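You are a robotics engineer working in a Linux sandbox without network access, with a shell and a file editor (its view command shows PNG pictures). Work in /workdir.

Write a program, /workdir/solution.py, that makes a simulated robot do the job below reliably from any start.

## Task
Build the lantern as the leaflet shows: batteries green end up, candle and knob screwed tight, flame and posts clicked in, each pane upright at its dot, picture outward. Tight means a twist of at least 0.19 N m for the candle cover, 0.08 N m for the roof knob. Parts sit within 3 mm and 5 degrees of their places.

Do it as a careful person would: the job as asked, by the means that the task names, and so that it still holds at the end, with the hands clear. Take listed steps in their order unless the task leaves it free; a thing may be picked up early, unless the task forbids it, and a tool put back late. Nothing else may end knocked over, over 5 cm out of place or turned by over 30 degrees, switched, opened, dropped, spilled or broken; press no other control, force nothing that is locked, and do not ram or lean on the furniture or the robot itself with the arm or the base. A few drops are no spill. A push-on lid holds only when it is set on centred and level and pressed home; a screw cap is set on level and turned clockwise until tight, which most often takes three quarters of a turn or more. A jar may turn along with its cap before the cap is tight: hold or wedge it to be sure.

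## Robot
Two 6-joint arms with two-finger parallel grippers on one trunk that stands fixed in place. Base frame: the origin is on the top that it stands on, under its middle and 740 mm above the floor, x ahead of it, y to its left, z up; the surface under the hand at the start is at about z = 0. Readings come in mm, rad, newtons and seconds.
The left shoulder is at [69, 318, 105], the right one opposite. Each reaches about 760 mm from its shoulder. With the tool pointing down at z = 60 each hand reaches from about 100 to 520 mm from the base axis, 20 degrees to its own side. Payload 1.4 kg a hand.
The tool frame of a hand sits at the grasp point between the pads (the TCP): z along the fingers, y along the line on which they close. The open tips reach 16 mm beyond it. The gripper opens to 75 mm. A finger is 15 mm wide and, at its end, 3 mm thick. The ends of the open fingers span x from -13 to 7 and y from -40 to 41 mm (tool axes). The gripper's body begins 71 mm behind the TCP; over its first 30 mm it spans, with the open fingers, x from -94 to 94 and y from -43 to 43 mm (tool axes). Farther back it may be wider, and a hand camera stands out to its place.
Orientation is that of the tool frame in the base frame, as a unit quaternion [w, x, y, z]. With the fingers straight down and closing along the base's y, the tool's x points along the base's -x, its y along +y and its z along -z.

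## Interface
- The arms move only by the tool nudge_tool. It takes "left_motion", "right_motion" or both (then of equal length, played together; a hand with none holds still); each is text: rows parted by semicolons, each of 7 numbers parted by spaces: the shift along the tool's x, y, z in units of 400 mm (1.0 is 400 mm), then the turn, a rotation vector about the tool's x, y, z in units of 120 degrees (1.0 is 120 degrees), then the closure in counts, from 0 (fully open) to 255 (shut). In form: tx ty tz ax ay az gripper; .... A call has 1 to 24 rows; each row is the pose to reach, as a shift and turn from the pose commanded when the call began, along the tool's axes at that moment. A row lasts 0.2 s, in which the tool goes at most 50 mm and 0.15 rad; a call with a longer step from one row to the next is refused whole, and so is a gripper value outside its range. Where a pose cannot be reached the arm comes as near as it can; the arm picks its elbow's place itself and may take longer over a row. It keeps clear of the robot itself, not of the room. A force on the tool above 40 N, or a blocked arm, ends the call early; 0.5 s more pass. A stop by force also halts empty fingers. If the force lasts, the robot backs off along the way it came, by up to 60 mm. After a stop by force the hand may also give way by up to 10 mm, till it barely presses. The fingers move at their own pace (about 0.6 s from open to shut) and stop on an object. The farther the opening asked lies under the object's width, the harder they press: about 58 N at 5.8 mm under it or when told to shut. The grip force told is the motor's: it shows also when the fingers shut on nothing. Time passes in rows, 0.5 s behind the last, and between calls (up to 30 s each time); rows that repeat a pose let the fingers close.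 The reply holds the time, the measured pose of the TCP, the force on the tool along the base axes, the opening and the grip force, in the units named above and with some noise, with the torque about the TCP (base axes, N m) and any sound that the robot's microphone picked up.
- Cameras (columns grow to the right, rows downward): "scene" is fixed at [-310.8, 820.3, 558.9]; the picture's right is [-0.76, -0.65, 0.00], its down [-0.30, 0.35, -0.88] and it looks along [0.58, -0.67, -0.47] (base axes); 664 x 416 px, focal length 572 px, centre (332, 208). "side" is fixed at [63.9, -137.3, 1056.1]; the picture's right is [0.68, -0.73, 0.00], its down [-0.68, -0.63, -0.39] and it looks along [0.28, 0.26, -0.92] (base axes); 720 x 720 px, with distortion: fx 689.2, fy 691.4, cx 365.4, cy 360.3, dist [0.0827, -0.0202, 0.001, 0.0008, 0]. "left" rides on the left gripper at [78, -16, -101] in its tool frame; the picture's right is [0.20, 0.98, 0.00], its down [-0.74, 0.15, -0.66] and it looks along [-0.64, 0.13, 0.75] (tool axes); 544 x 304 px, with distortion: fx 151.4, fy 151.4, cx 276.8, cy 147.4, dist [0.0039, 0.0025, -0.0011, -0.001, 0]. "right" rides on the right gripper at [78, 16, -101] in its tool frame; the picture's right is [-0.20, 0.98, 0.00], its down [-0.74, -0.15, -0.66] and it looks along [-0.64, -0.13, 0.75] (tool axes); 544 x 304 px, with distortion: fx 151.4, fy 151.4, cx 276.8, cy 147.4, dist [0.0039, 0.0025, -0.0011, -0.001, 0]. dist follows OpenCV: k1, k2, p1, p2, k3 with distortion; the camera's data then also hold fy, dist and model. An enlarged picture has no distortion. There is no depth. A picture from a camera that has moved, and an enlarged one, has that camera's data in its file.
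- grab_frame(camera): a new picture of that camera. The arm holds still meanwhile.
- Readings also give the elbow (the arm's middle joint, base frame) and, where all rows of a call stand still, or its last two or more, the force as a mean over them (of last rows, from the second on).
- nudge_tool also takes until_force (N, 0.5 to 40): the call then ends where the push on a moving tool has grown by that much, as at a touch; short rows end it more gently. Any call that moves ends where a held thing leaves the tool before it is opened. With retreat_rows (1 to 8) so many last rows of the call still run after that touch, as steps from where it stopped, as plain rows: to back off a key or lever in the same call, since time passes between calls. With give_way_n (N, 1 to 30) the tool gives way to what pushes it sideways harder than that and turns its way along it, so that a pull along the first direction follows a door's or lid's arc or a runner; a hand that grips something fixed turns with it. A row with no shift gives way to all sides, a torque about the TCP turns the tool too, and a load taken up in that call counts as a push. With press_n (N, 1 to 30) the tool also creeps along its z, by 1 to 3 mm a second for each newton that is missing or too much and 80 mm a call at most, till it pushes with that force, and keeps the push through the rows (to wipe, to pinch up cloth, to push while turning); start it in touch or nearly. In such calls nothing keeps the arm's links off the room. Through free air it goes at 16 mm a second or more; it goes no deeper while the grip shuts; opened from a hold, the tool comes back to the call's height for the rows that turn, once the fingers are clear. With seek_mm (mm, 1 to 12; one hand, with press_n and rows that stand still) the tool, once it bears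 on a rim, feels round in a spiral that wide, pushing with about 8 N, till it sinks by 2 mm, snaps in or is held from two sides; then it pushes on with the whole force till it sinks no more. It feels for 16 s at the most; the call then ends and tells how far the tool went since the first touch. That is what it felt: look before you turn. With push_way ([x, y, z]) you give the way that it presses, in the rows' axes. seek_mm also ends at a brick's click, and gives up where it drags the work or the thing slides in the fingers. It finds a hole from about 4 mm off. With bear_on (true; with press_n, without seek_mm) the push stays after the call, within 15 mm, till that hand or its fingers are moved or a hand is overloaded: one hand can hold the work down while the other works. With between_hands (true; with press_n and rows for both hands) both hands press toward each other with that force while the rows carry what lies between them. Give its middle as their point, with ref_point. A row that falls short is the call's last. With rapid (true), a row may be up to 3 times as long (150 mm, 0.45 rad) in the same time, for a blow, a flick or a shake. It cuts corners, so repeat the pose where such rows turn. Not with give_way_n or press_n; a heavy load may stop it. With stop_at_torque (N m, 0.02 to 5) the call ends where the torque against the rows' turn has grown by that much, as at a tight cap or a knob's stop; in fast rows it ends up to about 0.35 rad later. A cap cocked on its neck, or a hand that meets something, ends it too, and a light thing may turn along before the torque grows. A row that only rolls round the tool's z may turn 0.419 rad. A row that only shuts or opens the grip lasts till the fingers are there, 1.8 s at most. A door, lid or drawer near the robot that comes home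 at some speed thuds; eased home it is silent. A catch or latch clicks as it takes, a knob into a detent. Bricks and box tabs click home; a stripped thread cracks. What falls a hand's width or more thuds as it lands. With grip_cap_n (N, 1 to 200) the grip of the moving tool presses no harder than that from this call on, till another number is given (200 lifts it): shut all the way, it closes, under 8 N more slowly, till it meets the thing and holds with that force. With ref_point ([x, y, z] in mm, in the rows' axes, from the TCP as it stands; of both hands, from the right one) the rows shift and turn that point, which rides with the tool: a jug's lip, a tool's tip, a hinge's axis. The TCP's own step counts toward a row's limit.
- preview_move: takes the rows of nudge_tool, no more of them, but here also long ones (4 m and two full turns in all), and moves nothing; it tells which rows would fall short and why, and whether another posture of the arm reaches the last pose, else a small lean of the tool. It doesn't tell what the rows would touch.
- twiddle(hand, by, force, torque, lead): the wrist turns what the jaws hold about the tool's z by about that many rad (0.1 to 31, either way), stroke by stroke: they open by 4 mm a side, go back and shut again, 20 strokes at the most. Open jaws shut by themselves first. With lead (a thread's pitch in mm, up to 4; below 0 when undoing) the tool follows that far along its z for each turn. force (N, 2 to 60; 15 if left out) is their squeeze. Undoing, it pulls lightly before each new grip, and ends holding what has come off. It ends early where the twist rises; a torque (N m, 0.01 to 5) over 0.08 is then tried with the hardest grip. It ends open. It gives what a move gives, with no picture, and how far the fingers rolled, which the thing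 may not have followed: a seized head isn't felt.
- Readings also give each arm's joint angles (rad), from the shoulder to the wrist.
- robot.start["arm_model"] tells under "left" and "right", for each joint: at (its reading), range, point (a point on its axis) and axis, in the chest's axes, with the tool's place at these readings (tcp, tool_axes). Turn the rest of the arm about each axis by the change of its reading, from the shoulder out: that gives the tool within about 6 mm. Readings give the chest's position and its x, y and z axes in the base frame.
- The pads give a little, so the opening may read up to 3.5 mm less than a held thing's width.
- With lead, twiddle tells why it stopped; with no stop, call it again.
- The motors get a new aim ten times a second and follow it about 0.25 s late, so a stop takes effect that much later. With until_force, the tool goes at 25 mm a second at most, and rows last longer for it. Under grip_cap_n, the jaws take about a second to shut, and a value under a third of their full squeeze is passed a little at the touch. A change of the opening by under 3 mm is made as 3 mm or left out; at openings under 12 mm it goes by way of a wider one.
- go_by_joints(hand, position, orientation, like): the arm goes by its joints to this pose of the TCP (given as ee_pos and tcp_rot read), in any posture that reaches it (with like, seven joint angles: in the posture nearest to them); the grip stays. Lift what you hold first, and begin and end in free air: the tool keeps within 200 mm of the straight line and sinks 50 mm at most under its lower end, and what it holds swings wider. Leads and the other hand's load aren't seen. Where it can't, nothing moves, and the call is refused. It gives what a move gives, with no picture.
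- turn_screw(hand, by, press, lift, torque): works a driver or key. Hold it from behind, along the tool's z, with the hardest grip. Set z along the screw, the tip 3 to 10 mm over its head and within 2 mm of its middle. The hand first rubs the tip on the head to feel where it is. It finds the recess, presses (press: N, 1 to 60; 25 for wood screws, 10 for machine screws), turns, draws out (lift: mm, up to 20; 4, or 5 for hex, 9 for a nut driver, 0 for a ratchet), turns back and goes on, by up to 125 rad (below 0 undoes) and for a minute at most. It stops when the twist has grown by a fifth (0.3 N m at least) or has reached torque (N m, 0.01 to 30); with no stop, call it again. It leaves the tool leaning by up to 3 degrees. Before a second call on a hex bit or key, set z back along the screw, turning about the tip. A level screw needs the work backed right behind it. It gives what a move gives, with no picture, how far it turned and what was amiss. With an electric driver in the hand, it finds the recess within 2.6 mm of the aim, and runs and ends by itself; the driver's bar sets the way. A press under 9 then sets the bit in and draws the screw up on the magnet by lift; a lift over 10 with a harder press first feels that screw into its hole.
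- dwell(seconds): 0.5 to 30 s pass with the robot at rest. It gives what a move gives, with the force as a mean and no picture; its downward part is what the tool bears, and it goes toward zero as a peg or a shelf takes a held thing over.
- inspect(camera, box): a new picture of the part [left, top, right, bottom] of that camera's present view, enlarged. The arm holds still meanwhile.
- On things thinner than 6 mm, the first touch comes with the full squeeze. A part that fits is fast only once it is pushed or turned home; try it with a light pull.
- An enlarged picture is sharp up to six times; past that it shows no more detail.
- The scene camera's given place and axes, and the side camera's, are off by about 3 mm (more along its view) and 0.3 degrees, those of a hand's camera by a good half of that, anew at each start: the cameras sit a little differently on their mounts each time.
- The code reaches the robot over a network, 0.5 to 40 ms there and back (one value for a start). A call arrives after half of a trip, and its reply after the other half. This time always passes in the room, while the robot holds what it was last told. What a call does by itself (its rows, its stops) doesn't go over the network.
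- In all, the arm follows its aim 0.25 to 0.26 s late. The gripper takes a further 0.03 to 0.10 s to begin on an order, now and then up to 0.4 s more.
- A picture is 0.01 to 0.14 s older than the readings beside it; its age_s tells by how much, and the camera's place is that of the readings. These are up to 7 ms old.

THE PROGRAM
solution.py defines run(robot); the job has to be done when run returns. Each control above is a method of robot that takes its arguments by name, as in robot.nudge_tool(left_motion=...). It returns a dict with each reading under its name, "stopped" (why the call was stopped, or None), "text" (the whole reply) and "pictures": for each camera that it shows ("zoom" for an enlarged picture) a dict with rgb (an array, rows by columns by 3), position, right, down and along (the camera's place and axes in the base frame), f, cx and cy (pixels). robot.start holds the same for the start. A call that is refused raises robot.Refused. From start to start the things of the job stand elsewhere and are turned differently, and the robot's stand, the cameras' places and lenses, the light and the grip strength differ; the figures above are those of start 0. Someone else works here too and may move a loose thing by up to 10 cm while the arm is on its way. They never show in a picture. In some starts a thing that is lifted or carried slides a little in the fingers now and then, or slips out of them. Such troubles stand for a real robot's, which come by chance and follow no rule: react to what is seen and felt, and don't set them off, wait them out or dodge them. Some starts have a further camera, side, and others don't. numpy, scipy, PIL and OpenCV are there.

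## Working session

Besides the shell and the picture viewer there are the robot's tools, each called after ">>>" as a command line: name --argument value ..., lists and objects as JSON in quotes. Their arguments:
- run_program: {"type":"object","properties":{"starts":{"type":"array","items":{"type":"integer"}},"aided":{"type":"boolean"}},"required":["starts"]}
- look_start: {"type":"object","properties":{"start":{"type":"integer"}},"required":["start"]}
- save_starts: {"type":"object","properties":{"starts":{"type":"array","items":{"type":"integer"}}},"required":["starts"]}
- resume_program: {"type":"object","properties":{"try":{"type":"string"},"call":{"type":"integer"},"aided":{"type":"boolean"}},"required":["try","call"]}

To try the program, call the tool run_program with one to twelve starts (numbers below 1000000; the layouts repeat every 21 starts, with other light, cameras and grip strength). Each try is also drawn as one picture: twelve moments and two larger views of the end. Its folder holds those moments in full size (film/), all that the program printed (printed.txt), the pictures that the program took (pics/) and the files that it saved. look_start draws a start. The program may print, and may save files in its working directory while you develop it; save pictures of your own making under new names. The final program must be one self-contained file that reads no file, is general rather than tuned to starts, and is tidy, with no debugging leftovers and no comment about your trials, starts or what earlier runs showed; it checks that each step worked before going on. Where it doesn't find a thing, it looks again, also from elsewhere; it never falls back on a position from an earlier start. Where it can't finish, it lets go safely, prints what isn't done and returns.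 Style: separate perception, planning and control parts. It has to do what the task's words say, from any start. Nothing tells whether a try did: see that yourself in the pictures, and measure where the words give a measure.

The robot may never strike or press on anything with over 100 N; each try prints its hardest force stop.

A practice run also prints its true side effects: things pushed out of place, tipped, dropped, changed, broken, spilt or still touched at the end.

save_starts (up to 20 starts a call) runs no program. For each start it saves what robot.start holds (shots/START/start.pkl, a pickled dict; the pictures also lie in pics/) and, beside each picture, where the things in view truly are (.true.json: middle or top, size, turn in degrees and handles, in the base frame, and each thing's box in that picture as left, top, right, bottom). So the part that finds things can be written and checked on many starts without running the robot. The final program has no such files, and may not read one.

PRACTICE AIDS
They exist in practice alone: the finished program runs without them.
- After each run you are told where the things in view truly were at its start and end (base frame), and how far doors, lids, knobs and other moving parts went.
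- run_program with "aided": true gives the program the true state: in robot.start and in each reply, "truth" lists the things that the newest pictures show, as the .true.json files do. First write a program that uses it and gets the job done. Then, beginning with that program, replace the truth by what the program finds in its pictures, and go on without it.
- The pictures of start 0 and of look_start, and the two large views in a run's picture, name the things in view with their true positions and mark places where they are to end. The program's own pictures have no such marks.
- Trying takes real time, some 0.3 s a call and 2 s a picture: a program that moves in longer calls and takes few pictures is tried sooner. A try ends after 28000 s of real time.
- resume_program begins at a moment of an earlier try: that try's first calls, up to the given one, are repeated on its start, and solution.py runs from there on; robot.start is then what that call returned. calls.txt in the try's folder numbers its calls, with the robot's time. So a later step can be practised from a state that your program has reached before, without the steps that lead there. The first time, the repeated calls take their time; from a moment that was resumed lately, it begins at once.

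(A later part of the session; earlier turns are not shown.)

```bash
cd /workdir && ls && ls dev src && wc -l src/*.py && cat dev/build.sh && cat dev/whole.py && cat dev/drop.py && cat dev/drops.txt
```

```text
dev
log.txt
pics
runs
shots
solution.py
src
start0
view
dev:
__pycache__
aided.py
build.sh
cache
cal1.pkl
cal1.py
cal2.py
cal3.py
cal4.py
cal5.py
draw.py
drop.py
drops.txt
ed.py
exp_batt.py
exp_cover.py
exp_fric.py
exp_fric2.py
exp_job.py
exp_screw.py
exp_self.py
exp_survey.py
fa.py
fb.py
fr.py
grip1.py
harness.py
k0.py
lg
lib.py
ls
lt
pics.py
prof.py
pv.py
reach.py
refine.py
resume.txt
scene.py
shapes.py
sheet.py
sv.py
t1.py
t2.py
t3.py
t4.py
t5.py
t6.py
t7.py
tf.py
tg.py
tp.py
truth.py
vb.py
vz.py
whole.py
why.py

src:
a_geometry.py
b_shape.py
c_parts.py
d_robot.py
e_fit.py
f_belief.py
g_eyes.py
h_find.py
i_plan.py
j_control.py
k_skills.py
l_scout.py
m_job.py
   163 src/a_geometry.py
   185 src/b_shape.py
   120 src/c_parts.py
   166 src/d_robot.py
   231 src/e_fit.py
   228 src/f_belief.py
   156 src/g_eyes.py
   365 src/h_find.py
   507 src/i_plan.py
   186 src/j_control.py
   451 src/k_skills.py
   111 src/l_scout.py
   190 src/m_job.py
  3059 total
#!/bin/bash
cd /workdir; cat src/*.py > dev/lib.py
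import sys,traceback,time;sys.path.insert(0,'/workdir/dev')
import lib,harness
from harness import log
_complete=lib.Job.complete
def complete(self,seat):
    _complete(self,seat);log(f'=== t{harness.Wrap.sim:.0f} c{harness.Wrap.calls} real{time.time()-harness.T0:.0f} cpu{time.process_time():.0f} {self.doing}')
lib.Job.complete=complete
_mend=lib.Job.mend
def mend(self,trouble,seat):
    log(''.join(traceback.format_tb(trouble.__traceback__)).count('\n')*'' + ' < '.join(f'{f.name}:{f.lineno}' for f in traceback.extract_tb(trouble.__traceback__)[::-1]))
    try: harness.checkpoint((self.belief,seat),'trouble')
    except Exception as e: log('no checkpoint',e)
    _mend(self,trouble,seat)
lib.Job.mend=mend
def run(robot):
    robot=harness.Wrap(robot)
    try: lib.run(robot)
    except Exception:
        log(traceback.format_exc());raise
    log(f'=== END t{harness.Wrap.sim:.0f} c{harness.Wrap.calls} real{time.time()-harness.T0:.0f} cpu{time.process_time():.0f}')
import os,sys
exec(open('/workdir/dev/whole.py').read())
import numpy as np
PLANS=eval(open('/workdir/dev/drops.txt').read())
PLAN=list(PLANS.get(int(os.getcwd().split('start')[-1]),[]))
def due(thing,phase):
    for p in PLAN:
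        if thing and p[0] in thing.kind.name and p[1]==phase:
            PLAN.remove(p);log('     TROUBLE FORCED DROP',p);return True
def drop(arms,hand):
    arms.set_opening(hand,min(arms.belief.opening[hand]+8,75));arms.set_opening(hand,0)
_take_up=lib.Worker.take_up
def take_up(self,thing,hand,grip):
    if due(thing,'low'):
        self.take_hold(thing,hand,grip);self.arms.line(hand,lib.shift(0,0,7)@self.belief.frame(hand));drop(self.arms,hand)
    _take_up(self,thing,hand,grip)
    if due(thing,'lift'): drop(self.arms,hand)
lib.Worker.take_up=take_up
_follow=lib.Arms.follow
def follow(self,hand,path,*a,**k):
    if due(self.belief.held(hand),'carry'):
        _follow(self,hand,[(self.belief.posture(hand)+path[0])/2],*a,**k);drop(self,hand)
    _follow(self,hand,path,*a,**k)
lib.Arms.follow=follow
_aim=lib.Worker.aim
def aim(self,thing,seat,mouth):
    if due(thing,'seat'): drop(self.arms,thing.parent)
    return _aim(self,thing,seat,mouth)
lib.Worker.aim=aim
{151:[('battery','lift'),('flame','carry'),('knob','lift')],
 160:[('cover','lift'),('post','lift'),('frame','lift')],
 162:[('battery','carry'),('post','carry'),('roof','lift')],
 164:[('flame','seat'),('frame','carry'),('knob','carry')],
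 166:[('battery','seat'),('cover','carry'),('fish','low')],
 167:[('post','low'),('post','seat'),('roof','seat'),('knob','seat')]}
```

```bash
cd /workdir && cat src/m_job.py
```

```text
# ============================================================================
# The job
# ============================================================================

def leaflet_steps(base):
    """The seats in the order of the leaflet's steps. A seat is made up once the earlier ones are filled."""
    for name, x in (("middle", 0), ("second", -1), ("third", 1)):
        yield Seat(BATTERY, base, shift(x * CELL_PITCH, 0, CELL_FLOOR), (14,), 0.6, [base], name=f"{name} battery")
    cover = Seat(COVER, base, shift(0, 0, BASE_TOP), (51, 14), 1.0, [base], twist=0.38, pitch=3.0)
    yield cover
    yield Seat(FLAME, cover.occupant, shift(0, 0, 55), (7,), 0.5, [cover.occupant, base], clicks=True)
    marks = [base]
    for k, (x, y) in enumerate(CORNERS):
        post = Seat(POST, base, shift(x * POST_PITCH, y * POST_PITCH, BASE_TOP), (12,), 0.9, [base], clicks=True, name=f"post {k + 1}")
        yield post
        marks.append(post.occupant)
    for k, colour in enumerate(SIDES):
        yield Seat(PANES[colour], base, turn_z(k * math.pi / 2) @ shift(0, -POST_PITCH, BASE_TOP), (110,), 1.5, marks)
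    frame = Seat(FRAME, base, shift(0, 0, POST_TOP), (7,), 1.1, marks)
    yield frame
    roof = Seat(ROOF, frame.occupant, shift(0, 0, 1.5), (6.5,), 1.4, [frame.occupant] + marks)
    yield roof
    yield Seat(KNOB, roof.occupant, shift(0, 0, 62.2), (7.5,), 0.6, [roof.occupant], twist=0.2, pitch=0.95)


class Job:
    """Works through the leaflet, one checked step after the other."""

    def __init__(self, robot):
        self.belief = Belief(robot.start)
        self.eyes, self.arms = Eyes(robot, self.belief), Arms(robot, self.belief)
        self.worker, self.scout = Worker(self.belief, self.eyes, self.arms), Scout(self.belief, self.eyes, self.arms)
        self.base, self.area, self.doing = None, None, "finding the parts"

    def build(self):
        self.prepare()
        for seat in leaflet_steps(self.base):
            self.doing = seat.name
            self.complete(seat)

    def prepare(self):
        self.scout.survey()
        finder = self.scout.finder
        self.base = finder.loose(BASE)[0]
        spots = np.array([self.belief.frame(t)[:3, 3] * (1, 1, 0) for t in self.belief.things if t.kind is not BAR])
        self.area = Solid(np.vstack([spots - 9 * UP, spots + 9 * UP]))
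        trace("found", [(t.kind.name, self.belief.frame(t)[:3, 3].round().tolist(), round(finder.merit(t), 1)) for t in finder.loose()])

    def in_hand(self):
        return self.belief.held("left") or self.belief.held("right")

    def complete(self, seat):
        """Keeps at one step until its part sits right."""
        troubles, self.belief.wariness = [], 0.0
        for _ in range(16):
            try:
                if troubles and not troubles[-1].mended:
                    self.mend(troubles[-1], seat)
                if seat.occupant and seat.fast and self.worker.seated(seat):
                    trace("DONE", self.doing, self.worker.offset(seat.occupant, seat))
                    seat.occupant.fixed = True
                    return self.belief.put(seat.occupant, seat.place(self.belief), spreads(0.25, 0.25, 0.004, 0.004), seat.parent)
                self.advance(seat)
            except (Trouble, self.arms.robot.Refused) as trouble:
                trace("TROUBLE", self.doing, repr(trouble))
                troubles.append(trouble if isinstance(trouble, Trouble) else Trouble(trouble))
                if len(troubles) > 7:
                    raise
        raise Trouble(f"the {seat.name} does not come to sit right")

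    def supply(self, kind):
        """The parts of a kind that are still to be built in."""
        things = [t for t in self.belief.things if t.kind is kind and root_of(t) is not self.base]
        if not things:
            raise Trouble(f"no {kind.name} is left")
        if all(root_of(t).lost for t in things):
            raise Lost(root_of(things[0]))
        return [t for t in things if not root_of(t).lost]

    def resting_place(self, thing):
        """Where a held part can be left as it hangs: cost and the tool's pose there."""
        return plan_rest(self.belief, thing, pose(self.belief.frame(thing)[:3, :3]), [], self.area)

    def options(self, seat):
        """The moves that lead toward filling an empty seat: cost, skill and its arguments."""
        belief, worker, kind, held = self.belief, self.worker, seat.kind, self.in_hand()
        if held:
            thing, cost, options = held, np.inf, [(turn_costs(belief, held, seat).min() + RISKY, worker.insert, (held, seat))]
            if kind is not FLAME and np.isfinite(seat_costs(belief, held.parent, held, seat, worker.grip[None])[0]):
                effort, tool = plan_rest(belief, held, shift(), [worker.grip], self.area)
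                options.append((effort, worker.straighten, (held, tool)))
            if kind is not POST and kind not in PANES.values():
                effort, tool = self.resting_place(held)
                options.append((effort + 4, worker.set_down, (held, tool)))
        else:
            (cost, hand, grip), thing = min(((plan_transfer(belief, t, seat), t) for t in self.supply(kind)), key=lambda plan: plan[0][0])
            cost += crowding(belief, self.base)
            options = [(cost, worker.pick, (thing, hand, grip))]
        parts = belief.family(self.base)
        handles = [t for t in parts if t.kind is POST] or [t for t in parts if t.kind is COVER]
        if cost > 2.5 and handles and kind not in (FRAME, ROOF, KNOB):
            effort, goal = plan_lantern(belief, self.base, thing, seat, self.area)
            options.append((effort, worker.slide, (self.base, handles, goal)))
        if cost > 4 and thing.parent is None and kind not in PANES.values():
            effort, *stopover = plan_stopover(belief, thing, seat, self.area)
            options.append((effort + 2, worker.shift_over, (thing, *stopover)))
        return [option for option in options if np.isfinite(option[0])]

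    def advance(self, seat):
        """Makes the next move toward filling a seat."""
        worker, held = self.worker, self.in_hand()
        if held and seat.moves[-2:] != [worker.insert] * 2 and np.isfinite(turn_costs(self.belief, held, seat)).any():
            seat.moves.append(worker.insert)
            return worker.insert(held, seat)
        if seat.occupant:
            thing, seat.fast = seat.occupant, False
            cost, hand, grip = plan_regrip(self.belief, thing, seat)
            trace("again", seat.name, cost, worker.offset(thing, seat))
            if not np.isfinite(cost):
                raise Trouble(f"no grip on the {seat.name}")
            if worker.entered(seat):
                return worker.refit(thing, seat, hand, grip)
            worker.pick(thing, hand, grip)
            seat.occupant = None
            return None
        options = sorted(self.options(seat), key=lambda option: option[0] + 3 * seat.moves.count(option[1]))
        trace("plan", seat.name, [(o[1].__name__, round(float(o[0]), 1)) for o in options], *[(o[2][1], round(180 - tilt_of(o[2][2]) / DEG)) for o in options[:1] if o[1] in (worker.pick, worker.shift_over)])
        if not options:
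            raise Trouble(f"no way to bring the {seat.name} to its seat")
        _, skill, arguments = options[0]
        seat.moves.append(skill)
        return skill(*arguments)

    def mend(self, trouble, seat):
        """Gets the hands clear after a trouble, and finds again what was lost in it."""
        belief, worker, thing = self.belief, self.worker, getattr(trouble, "thing", None)
        if isinstance(trouble, Dropped) and thing.parent in HANDS:
            aside, height = worker.offset(thing, seat)
            if aside < 5 and height < seat.mouths[0] + 8:
                worker.leave_in(thing, seat, 0)
            elif thing.kind in PANES.values():
                rack, slot = thing.home
                belief.put(thing, belief.frame(rack) @ slot, spreads(2, 2, 0.05, 0.02), rack)
            else:
                self.give_up(thing, seat)
        for hand in HANDS:
            worker.withdraw(hand)
        if thing and root_of(thing).parent in HANDS:
            worker.find_in_hand(thing)
        elif thing:
            self.scout.recover(root_of(thing))
            if thing.parent is not None and not self.scout.behold(thing):
                self.give_up(thing, seat)
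                self.scout.recover(thing)
        trouble.mended = True

    def give_up(self, thing, seat):
        """Takes in that a thing has fallen somewhere."""
        self.belief.put(thing, flattened(self.belief.frame(thing)), spreads(30, 0.2, 0.01, 1))
        thing.lost = True
        if seat.occupant is thing:
            seat.occupant, seat.fast = None, False

    def unload(self, hand):
        """Lays what a hand holds on a free spot of the table."""
        thing = self.belief.held(hand)
        if thing:
            cost, tool = self.resting_place(thing)
            if np.isfinite(cost):
                self.worker.set_down(thing, tool)

    def leave(self):
        """Puts down whatever is held and takes both hands clear."""
        for hand in HANDS:
            for move in (self.worker.withdraw, self.unload, lambda h: self.arms.go(h, REST)):
                with contextlib.suppress(Trouble, self.arms.robot.Refused):
                    move(hand)


def run(robot):
    job = Job(robot)
    try:
        job.build()
    except (Trouble, robot.Refused) as trouble:
        print(f"Not done: {job.doing} and the steps after it ({trouble}).")
    else:
        print("The lantern is built.")
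    job.leave()
```

```bash
cd /workdir && cat src/a_geometry.py src/b_shape.py src/c_parts.py
```

```text
"""Builds the lantern kit with a two-armed robot.

Parts of this file: geometry, models of the parts and of the robot, perception,
planning, control, and the job itself.  Lengths are in mm and angles in rad;
a pose is a 4 x 4 matrix.
"""
import contextlib
import itertools
import math

import cv2
import numpy as np
from scipy.ndimage import distance_transform_edt
from scipy.sparse.csgraph import dijkstra
from scipy.spatial import ConvexHull
from scipy.spatial.distance import cdist
from scipy.spatial.transform import Rotation

# ============================================================================
# Geometry
# ============================================================================

DEG = math.pi / 180
UP = np.array([0.0, 0.0, 1.0])


def vec(*values):
    return np.array(values, float)


def unit(v):
    v = np.asarray(v, float)
    return v / (np.linalg.norm(v, axis=-1, keepdims=True) + 1e-12)


def norm(v):
    return float(np.linalg.norm(v))


def wrap(angle, period=2 * math.pi):
    return (angle + period / 2) % period - period / 2


def pose(rotation=None, position=None):
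    T = np.eye(4)
    if rotation is not None:
        T[:3, :3] = rotation
    if position is not None:
        T[:3, 3] = position
    return T


def shift(x=0.0, y=0.0, z=0.0):
    return pose(None, (x, y, z))


def turn_x(a):
    c, s = math.cos(a), math.sin(a)
    return np.array([[1, 0, 0, 0], [0, c, -s, 0], [0, s, c, 0], [0, 0, 0, 1.0]])


def turn_y(a):
    c, s = math.cos(a), math.sin(a)
    return np.array([[c, 0, s, 0], [0, 1, 0, 0], [-s, 0, c, 0], [0, 0, 0, 1.0]])


def turn_z(a):
    c, s = math.cos(a), math.sin(a)
    return np.array([[c, -s, 0, 0], [s, c, 0, 0], [0, 0, 1, 0], [0, 0, 0, 1.0]])


def inverse(T):
    return pose(T[:3, :3].T, -T[:3, :3].T @ T[:3, 3])


def apply(T, points):
    return np.asarray(points, float) @ T[:3, :3].T + T[:3, 3]


def rotation_of(rotvec):
    return cv2.Rodrigues(np.ascontiguousarray(rotvec, float))[0]


def rotvec_of(R):
    return Rotation.from_matrix(R[:3, :3]).as_rotvec()


def nudge_of(twist):
    """The pose for a shift and a rotation vector, given as six numbers."""
    return pose(rotation_of(twist[3:6]), twist[:3])


def twist_of(T):
    return np.concatenate([T[:3, 3], rotvec_of(T)])


def yaw_of(T):
    return math.atan2(T[1, 0], T[0, 0])


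def tilt_of(T):
    return math.acos(np.clip(T[2, 2], -1, 1))


def standing(x, y, z=0.0, yaw=0.0):
    return shift(x, y, z) @ turn_z(yaw)


def flattened(T):
    return standing(T[0, 3], T[1, 3], 0, yaw_of(T))


def along(axis, position=(0, 0, 0), hint=(1.0, 0.0, 0.0)):
    """A pose whose z is this axis and whose x is near the hint."""
    z = unit(axis)
    y = np.cross(z, hint)
    if norm(y) < 1e-3:
        y = np.cross(z, np.roll(hint, 1) + 0.1)
    y = unit(y)
    return pose(np.column_stack([np.cross(y, z), y, z]), position)


def blend(A, B, share):
    """The pose this share of the way from A to B."""
    R = A[:3, :3] @ rotation_of(share * rotvec_of(A[:3, :3].T @ B[:3, :3]))
    return pose(R, A[:3, 3] + share * (B[:3, 3] - A[:3, 3]))


def gap_between(A, B):
    """Distance and angle between two poses."""
    return norm(A[:3, 3] - B[:3, 3]), norm(rotvec_of(A[:3, :3].T @ B[:3, :3]))



def about(point, T):
    """The motion T carried out about this point."""
    return shift(*point) @ T @ shift(*-np.asarray(point, float))


def turn_onto(a, b):
    """The least turn that takes direction a to direction b."""
    axis = np.cross(unit(a), unit(b))
    return pose(rotation_of(unit(axis) * math.atan2(norm(axis), unit(a) @ unit(b))))


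def adjoint(T):
    """Takes a twist in the frame T to the frame that T is given in."""
    A = np.zeros((6, 6))
    A[:3, :3] = A[3:, 3:] = T[:3, :3]
    x, y, z = T[:3, 3]
    A[:3, 3:] = np.array([[0, -z, y], [z, 0, -x], [-y, x, 0]]) @ T[:3, :3]
    return A


def turns(axis, angles):
    """A stack of turns about axis 0, 1 or 2."""
    T = np.zeros((len(angles), 4, 4))
    a, b = (axis + 1) % 3, (axis + 2) % 3
    T[:, axis, axis] = T[:, 3, 3] = 1
    T[:, a, a] = T[:, b, b] = np.cos(angles)
    T[:, b, a] = np.sin(angles)
    T[:, a, b] = -T[:, b, a]
    return T

# ============================================================================
# Models: shapes
# ============================================================================

# Log brightness, log red/green and log blue/green against the table top, and their spreads.
MATERIALS = {
    "any": ((0.0, 0.0, 0.0), (99.0, 99.0, 99.0)),
    "brown": ((-0.50, 0.29, -0.26), (0.70, 0.14, 0.17)),
    "hollow": ((-1.50, 0.20, -0.15), (0.70, 0.25, 0.25)),
    "black": ((-0.90, -0.01, 0.02), (0.70, 0.10, 0.12)),
    "paper": ((0.62, -0.02, 0.02), (0.35, 0.09, 0.09)),
    "wax": ((0.15, 0.05, -0.13), (0.65, 0.08, 0.10)),
    "wax top": ((0.57, 0.02, -0.12), (0.45, 0.09, 0.09)),
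    "finger": ((-1.00, 0.00, 0.00), (0.65, 0.10, 0.12)),
    "wood": ((0.05, 0.14, -0.27), (0.70, 0.08, 0.11)),
    "slate": ((-0.60, -0.065, -0.06), (0.55, 0.07, 0.07)),
    "lime": ((-0.15, -0.50, -0.70), (0.70, 0.22, 0.28)),
    "green": ((-0.35, -0.65, -0.48), (0.70, 0.36, 0.24)),
    "blue": ((-0.20, -0.30, 0.62), (0.70, 0.30, 0.30)),
    "pink": ((0.20, 0.48, 0.22), (0.70, 0.22, 0.16)),
    "yellow": ((-0.10, 0.19, -1.15), (0.70, 0.15, 0.50)),
    "orange": ((-0.05, 0.40, -1.02), (0.70, 0.18, 0.42)),
    "red": ((-0.45, 1.05, 0.10), (0.70, 0.42, 0.25)),
    "brass": ((-0.35, 0.25, -0.80), (0.85, 0.18, 0.40)),
}
MATERIAL_INDEX = {name: k for k, name in enumerate(MATERIALS)}
MATERIAL_MEAN = np.array([m for m, _ in MATERIALS.values()], np.float32)
MATERIAL_SPREAD = np.array([s for _, s in MATERIALS.values()], np.float32)


class Solid:
    """A convex body, as its corners and its bounding planes."""

    def __init__(self, corners):
        hull = ConvexHull(corners)
        self.corners = np.asarray(corners, float)[hull.vertices]
        self.seams = np.asarray(corners, float)[np.vstack([hull.simplices[:, [k, k - 1]] for k in range(3)])]
        self.planes = np.unique(hull.equations.round(6), axis=0)
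        self.centre = (self.corners.min(0) + self.corners.max(0)) / 2
        self.radius = np.linalg.norm(self.corners - self.centre, axis=1).max()

    def hides(self, eye, points, skin):
        """Which points lie behind this body, grown by skin, as seen from the eye."""
        start = self.planes[:, :3] @ eye + self.planes[:, 3] - skin
        slope = (points - eye) @ self.planes[:, :3].T
        with np.errstate(divide="ignore", invalid="ignore"):
            reach = -start / slope
        enter = np.where(slope < 0, reach, 0.0).max(1)
        leave = np.where(slope >= 0, reach, 1.0).min(1)
        return np.maximum(enter, 0.0) < np.minimum(leave, 1.0)

    def distance(self, points):
        """A lower bound of the points' distance from the body; negative inside."""
        return (points @ self.planes[:, :3].T + self.planes[:, 3]).max(-1)


def box_corners(x, y, z):
    return np.array(list(itertools.product(x, y, z)), float)


def square(half, z):
    return box_corners((-half, half), (-half, half), (z,))


def ring(radius, z, centre=(0, 0), count=16):
    a = np.arange(count) * 2 * math.pi / count
    return np.column_stack([centre[0] + radius * np.cos(a), centre[1] + radius * np.sin(a), np.full(count, z)])


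class Shape:
    """What a thing looks like: samples of its edges, round flanks, and convex bodies.

    An edge sample is a row of: point, tangent, and for each of its two faces the
    normal and the way that leads into that face; then the two materials.
    """

    def __init__(self):
        self.samples = np.zeros((0, 20))
        self.flanks = []
        self.solids = []

    def body(self, *corners):
        self.solids.append(Solid(np.vstack(corners)))
        return self

    def add(self, points, tangent, normals, ways, materials):
        columns = [points, tangent, normals[0], ways[0], normals[1], ways[1]]
        rows = [np.broadcast_to(c, np.shape(points)) for c in columns]
        ids = np.broadcast_to([MATERIAL_INDEX[m] for m in materials], (len(points), 2))
        self.samples = np.vstack([self.samples, np.hstack(rows + [ids])])

    def sweep(self, outline, outward, profile, materials, skip=()):
        """Edges of a profile of (offset, z), listed with the body on its left, run round an outline."""
        tangent = np.cross(UP, outward)
        steps = unit(np.diff(np.array(profile, float), axis=0))
        for k in range(1, len(profile) - 1):
            if k in skip:
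                continue
            ways = [sign * (outward * step[0] + UP * step[1]) for sign, step in ((-1, steps[k - 1]), (1, steps[k]))]
            normals = [outward * step[1] - UP * step[0] for step in steps[k - 1:k + 1]]
            points = outline + outward * profile[k][0] + UP * profile[k][1]
            self.add(points, tangent, normals, ways, materials[k - 1:k + 1])
        return self

    def lathe(self, profile, materials, centre=(0, 0), count=24, skip=(), flanks=()):
        """A round form; the profile's offsets are radii."""
        outward = ring(1.0, 0.0, count=count)
        for k in flanks:
            self.flanks.append((vec(*centre, 0), profile[k], profile[k + 1], MATERIAL_INDEX[materials[k]]))
        return self.sweep(vec(*centre, 0), outward, profile, materials, skip)

    def oblong(self, half, profile, materials, centre=(0, 0), count=(8, 8), inset=0.0, skip=()):
        """A rectangular form; the profile's offsets add to the half sizes."""
        for axis, sign in itertools.product((0, 1), (-1, 1)):
            n = count[1 - axis]
            outline, outward = np.zeros((n, 3)), np.zeros((n, 3))
            outline[:, axis], outward[:, axis] = sign * half[axis], sign
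            outline[:, 1 - axis] = (half[1 - axis] - inset) * ((np.arange(n) + 0.5) * 2 / max(n, 1) - 1)
            self.sweep(outline + vec(*centre, 0), outward, profile, materials, skip)
        return self

    def line(self, start, end, normals, materials, count):
        """A straight outer edge between two faces with these normals."""
        tangent = unit(np.subtract(end, start))
        first, second = (unit(n - tangent * (tangent @ n)) for n in np.array(normals, float))
        ways = unit(first * (first @ second) - second), unit(second * (first @ second) - first)
        share = ((np.arange(count) + 0.5) / count)[:, None]
        self.add(start + share * np.subtract(end, start), tangent, (first, second), ways, materials)
        return self

    def uprights(self, half, heights, material, centre=(0, 0), count=8):
        """The four upright edges of a block."""
        for sx, sy in itertools.product((-1, 1), (-1, 1)):
            x, y = centre[0] + sx * half[0], centre[1] + sy * half[1]
            self.line(vec(x, y, heights[0]), vec(x, y, heights[1]), [(sx, 0, 0), (0, sy, 0)], (material,) * 2, count)
        return self

    def edges(self, eye):
        """The edges that face the eye: points, tangents, ways into the inner face, both materials."""
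        S = self.samples
        sight = unit(eye - S[:, 0:3])
        first, second = (sight * S[:, 6:9]).sum(1) > 0.03, (sight * S[:, 12:15]).sum(1) > 0.03
        keep = (first != second) | (first & (S[:, 18] != S[:, 19]))
        way = np.where(first[:, None], S[:, 9:12], S[:, 15:18])
        inner = np.where(first, S[:, 18], S[:, 19])
        outer = np.where(first & second, S[:, 19], 0)
        rows = [np.column_stack([S[:, 0:6], way, inner, outer])[keep]]
        for centre, (r0, z0), (r1, z1), material in self.flanks:
            e = eye - centre
            cosine = (r0 + (r1 - r0) / (z1 - z0) * (e[2] - z0)) / (math.hypot(e[0], e[1]) + 1e-9)
            if abs(cosine) < 0.98:
                count = int(np.clip(abs(z1 - z0) / 2.5, 2, 14))
                share = ((np.arange(count) + 0.5) / count)[:, None]
                for sign in (-1, 1):
                    a = math.atan2(e[1], e[0]) + sign * math.acos(cosine)
                    out = vec(math.cos(a), math.sin(a), 0)
                    step = out * (r1 - r0) + UP * (z1 - z0)
                    rest = np.concatenate([unit(step), -out, [material, 0]])
                    rows.append(np.hstack([centre + out * r0 + UP * z0 + share * step, np.tile(rest, (count, 1))]))
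        return np.vstack(rows)



class Kind:
    """A sort of thing: its shape, how many turns about z leave it alike (0: any), and its width in a grip.

    A hold is a point of it between the pads, which close along its y, and how far that point
    lies inside the fingers' outline. The low holds and tilts are for when it lies on the table.
    """

    def __init__(self, name, shape, folds=1, width=0.0, holds=(), tilts=(0, 12, 22, 32, 42),
                 low_holds=(), low_tilts=(-75, -65, -55, -45, 45, 55, 65, 75), skin=0.4):
        self.name, self.shape, self.folds, self.width, self.skin = name, shape, folds, width, skin
        self.holds, self.tilts = holds, tilts
        self.low_holds, self.low_tilts = (low_holds, low_tilts) if low_holds else (holds, tilts)
        corners = np.vstack([solid.corners for solid in shape.solids])
        self.low, self.high = corners.min(0), corners.max(0)
        self.middle = (self.low + self.high) / 2
        self.corners = box_corners(*zip(self.low, self.high))
        self.radius = float(np.linalg.norm(corners[:, :2], axis=1).max())
        seams = np.vstack([solid.seams for solid in shape.solids])
        share = np.linspace(0, 1, 15)[:, None, None]
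        points = np.vstack([corners, (seams[:, 0] * share + seams[:, 1] * (1 - share)).reshape(-1, 3)])
        self.points = points[np.unique(np.round(points / max(7.0, self.radius / 5)), axis=0, return_index=True)[1]]


# ============================================================================
# Models: the kit
# ============================================================================

BASE_TOP, HOLDER_TOP, CELL_FLOOR, POST_TOP = 24.0, 38.0, 24.0, 134.0
POST_PITCH, CELL_PITCH, DOT_REACH = 48.0, 16.6, 61.0
SIDES = {"green": (0, -1), "blue": (1, 0), "pink": (0, 1), "yellow": (-1, 0)}
CORNERS = ((1, -1), (1, 1), (-1, 1), (-1, -1))


def base_shape():
    s = Shape().body(square(68.5, 0), square(68.5, BASE_TOP - 1.5)).body(ring(25.6, 20), ring(25.6, HOLDER_TOP - 1.2))
    s.oblong((69.75, 69.75), [(-9, 0.3), (0, 0.3), (0, 23.9), (-9, 23.9)], ["brown"] * 3, count=(14, 14), inset=9)
    for colour, (x, y) in SIDES.items():
        s.lathe([(9, 24.3), (5, 24.3), (0, 24.3)], ["brown", colour], (x * DOT_REACH, y * DOT_REACH), 14)
    for x, y in CORNERS:
        s.oblong((5, 5), [(3, BASE_TOP), (1, BASE_TOP), (0.5, BASE_TOP - 1), (0.5, 10)], ["brown", "brown", "hollow"],
                 (x * POST_PITCH, y * POST_PITCH), (3, 3), 0.5)
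    s.lathe([(30, BASE_TOP), (25.65, BASE_TOP), (25.65, HOLDER_TOP), (20, HOLDER_TOP)], ["brown", "black", "black"],
            count=36, flanks=[1])
    for x in (-1, 0, 1):
        s.lathe([(9, HOLDER_TOP), (7.45, HOLDER_TOP), (7.45, 25)], ["black", "hollow"], (x * CELL_PITCH, 0), 12)
    return s


def battery_shape(r=7.0, re=6.9, z0=0.3, zg=36.2, z1=49.5):
    s = Shape().body(ring(6.7, 0.5), ring(6.7, 49.3))
    return s.lathe([(0, z0), (re, z0), (r, 2), (r, zg), (r, 48), (re, z1), (0, z1)],
                   ["black", "black", "black", "lime", "lime", "lime"], count=18, skip=(2, 4), flanks=(2, 3))


def cover_shape(r=29.0, z0=0.0, z1=62.0):
    s = Shape().body(ring(28.8, 0.3, count=24), ring(28.8, 61.3, count=24))
    s.lathe([(20, z0), (r, z0), (r, z1), (20, z1)], ["wax", "wax", "wax top"], count=40, flanks=[1])
    return s.lathe([(9, z1), (3.0, z1 - 0.7), (3.0, 55)], ["wax top", "wax"], count=12)


def flame_shape(rp=2.7, z0=0.0, r0=1.9, rs=3.8, zs=6.8, r1=6.2, z1=9.6, r2=6.35, z2=17.5, r3=3.8, z3=25.9, r4=0.3, z4=34.0):
    s = Shape().body(ring(3.6, 7.3), ring(6, 10), ring(6.1, 17.8), ring(0.2, 33)).body(ring(2.5, 0.3), ring(2.5, 7))
    profile = [(0, z0), (r0, z0), (rp, 1.2), (rp, zs), (rs, zs), (r1, z1), (r2, z2), (r3, z3), (r4, z4)]
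    return s.lathe(profile, ["wax"] * 3 + ["orange"] * 5, count=14, flanks=(2, 4, 5, 6, 7))


def post_shape(h=8.0, top=110.0, peg=12.0, hp=5.0, rt=3.5, zt=115.0, rc=2.3, zc=116.9):
    s = Shape().body(square(7.8, 0.2), square(7.8, top - 0.3)).body(square(hp - 0.3, -peg + 0.5), square(hp - 0.3, 0))
    s.body(ring(3, top - 1, count=8), ring(3, zt, count=8))
    s.uprights((h, h), (0, top), "brown", count=16).uprights((hp, hp), (-peg + 1.5, 0), "brown", count=4)
    for x, y in CORNERS:
        s.oblong((2, 2), [(-1, top - 5), (0, top - 5), (0, top), (-1, top)], ["brown"] * 3, ((h - 2) * x, (h - 2) * y), (2, 2), skip=(1,))
    s.oblong((h, h), [(-2, 0), (0, 0), (0, 5)], ["brown"] * 2, count=(2, 2), inset=-2.5)
    s.oblong((hp - 0.6, hp - 0.6), [(-2, -peg), (0, -peg), (0.6, -peg + 1.5)], ["brown"] * 2, count=(3, 3))
    return s.lathe([(rt, top), (rt, zt), (rc, zc), (0, zc)], ["brown"] * 3, count=10, flanks=(0, 1))


def sheet_shape(material, w=43.1, t=1.45, top=109.0):
    s = Shape().body(box_corners((0.3 - w, w - 0.3), (0.15 - t, t - 0.15), (0.2, top - 0.2)))
    s.oblong((w, t), [(-1, 0), (0, 0), (0, top), (-1, top)], [material] * 3, count=(20, 1))
    return s.uprights((w, t), (0, top), material, count=20)


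def frame_shape(h=60.75, z0=0.0, z1=7.9, o=35.15, r=3.85, c=0.5):
    s = Shape()
    for k in range(4):
        s.body(apply(turn_z(k * math.pi / 2), box_corners((-60, 60), (36, 60), (1.2, 6.8))))
    s.oblong((h, h), [(-9, z0), (0, z0), (0, z1), (-9, z1)], ["brown"] * 3, count=(14, 14), inset=4)
    s.oblong((o, o), [(9, z1), (0, z1 - c), (0, z0 + c), (9, z0)], ["brown"] * 3, count=(10, 10), inset=2)
    for x, y in CORNERS:
        s.lathe([(9, z1), (r, z1 - c), (r, z0 + c), (9, z0)], ["brown", "hollow", "brown"], (x * POST_PITCH, y * POST_PITCH), 10)
    return s


def roof_shape(h=65.7, z0=6.5, z1=10.4, ha=19.0, za=41.5, hb=16.65, hb2=16.65, zb=60.0, r=2.4, zs=69.7, hp=34.0):
    s = Shape().body(square(h - 0.5, z0 + 0.3), square(h - 0.5, z1 - 0.3), square(ha - 0.5, za - 0.5))
    s.body(box_corners((0.7 - hb, hb - 0.7), (0.7 - hb2, hb2 - 0.7), (za - 3, zb + 0.5))).body(square(hp - 0.5, 0.3), square(hp - 0.5, z0))
    s.body(ring(2.6, zb - 1, count=8), ring(2.6, zs - 0.5, count=8))
    s.oblong((h, h), [(-9, z0), (0, z0), (0, z1), (ha - h, za)], ["slate"] * 3, count=(14, 14), inset=3)
    s.oblong((hb, hb2), [(0, za), (0, zb), (-5, zb)], ["slate"] * 2, count=(5, 5), inset=2).uprights((hb - 0.4, hb2 - 0.4), (za, zb - 1), "slate", count=4)
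    s.oblong((hp, hp), [(-9, 0), (0, 0), (0, z0)], ["slate"] * 2, count=(8, 8), inset=2)
    for x, y in CORNERS:
        s.line(vec(h * x, h * y, z1), vec(ha * x, ha * y, za), [(x * (za - z1), 0, h - ha), (0, y * (za - z1), h - ha)], ("slate",) * 2, 10)
    return s.lathe([(9, zb), (r, zb), (r, zs - 0.4), (0, zs - 0.4)], ["slate", "brass", "brass"], count=12, flanks=[1])


def knob_shape(r=11.4, z0=0.0, z1=12.4, r2=9.1, z2=18.2, r3=5.8, z3=22.7, z4=22.9):
    s = Shape().body(ring(r - 0.5, 0.4), ring(r - 0.5, z1), ring(r2 - 0.5, z2), ring(r3 - 0.5, z3 - 0.4))
    return s.lathe([(0, z0), (r, z0), (r, z1), (r2, z2), (r3, z3), (0.1, z4)], ["brass", "brass", "red", "red", "red"], count=20, flanks=(1, 2, 3, 4))


def board_shape(hx, hy, top):
    s = Shape().body(box_corners((0.5 - hx, hx - 0.5), (0.5 - hy, hy - 0.5), (0, top - 0.5)))
    return s.oblong((hx, hy), [(-5, 0), (0, 0), (0, top), (-5, top)], ["wood"] * 3, count=(int(hx / 5) + 1, int(hy / 5) + 1), inset=3)


def stand_shape(hx=35.0, hy=76.0, z0=4.0, near=38.0, far=58.0):
    s = board_shape(hx, hy, z0)
    for side in (-1, 1):
        middle, half = (0, side * (near + far) / 2), (hx, (far - near) / 2)
        s.body(box_corners((0.5 - hx, hx - 0.5), (side * near, side * far), (0, 17.5))).uprights(half, (z0, 18), "wood", middle, 3)
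    return s


BASE = Kind("base", base_shape())
BATTERY = Kind("battery", battery_shape(), 0, 14.0, [((0, 0, 44), 8)], (-30, -15, 0, 12, 22, 32, 42), [((0, 0, 43), 5.5)])
COVER = Kind("candle cover", cover_shape(), 0, 58.0, [((0, 0, 48), 10)], (-15, 0, 10, 20, 30, 40), [((0, 0, 38), 10)])
FLAME = Kind("flame", flame_shape(), 0, 12.8, [((0, 0, 15), 6.2), ((0, 0, 18.5), 6.2)],
             (-110, -90, -70, -48, -42, -20, 0, 22, 40, 70, 76, 80, 90, 110))
POST = Kind("post", post_shape(), 4, 16.0, [((0, 0, 80), 10), ((0, 0, 98), 10)], low_holds=[((0, 0, 95), 6)])
PANES = {colour: Kind(name + " pane", sheet_shape(colour), 1, 3.0, [((x, 0, z), 11) for x in (-6, 6) for z in (68, 78, 88)], (10, 16, 22, 28, 34, 41, 48))
         for colour, name in (("green", "giraffe"), ("blue", "fish"), ("pink", "flower"), ("yellow", "butterfly"))}
FRAME = Kind("top frame", frame_shape(), 4, 26.0, [((x, y, 5), 8) for x in (-8, 8) for y in (-48, 48)],
             low_holds=[((x, y, 4.5), 5.5) for x in (-8, 8) for y in (-48, 48)], low_tilts=(-12, 0, 12, 22))
ROOF = Kind("roof", roof_shape(), 4, 33.5, [((0, 0, 54), 8)])
KNOB = Kind("knob", knob_shape(), 0, 23.0, [((0, 0, 8.5), 6.5)], (-20, 0, 15, 22, 29, 36), [((0, 0, 7.5), 6.5)])
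BAR = Kind("bar", board_shape(105, 22.5, 17), 2)
PANE_RACK = Kind("pane rack", board_shape(116, 60, 14), 2)
POST_RACK = Kind("post rack", board_shape(105, 30, 19), 2)
STAND = Kind("stand", stand_shape(), 2)
LEAFLET = Kind("leaflet", sheet_shape("paper", 210, 1, 298))
```

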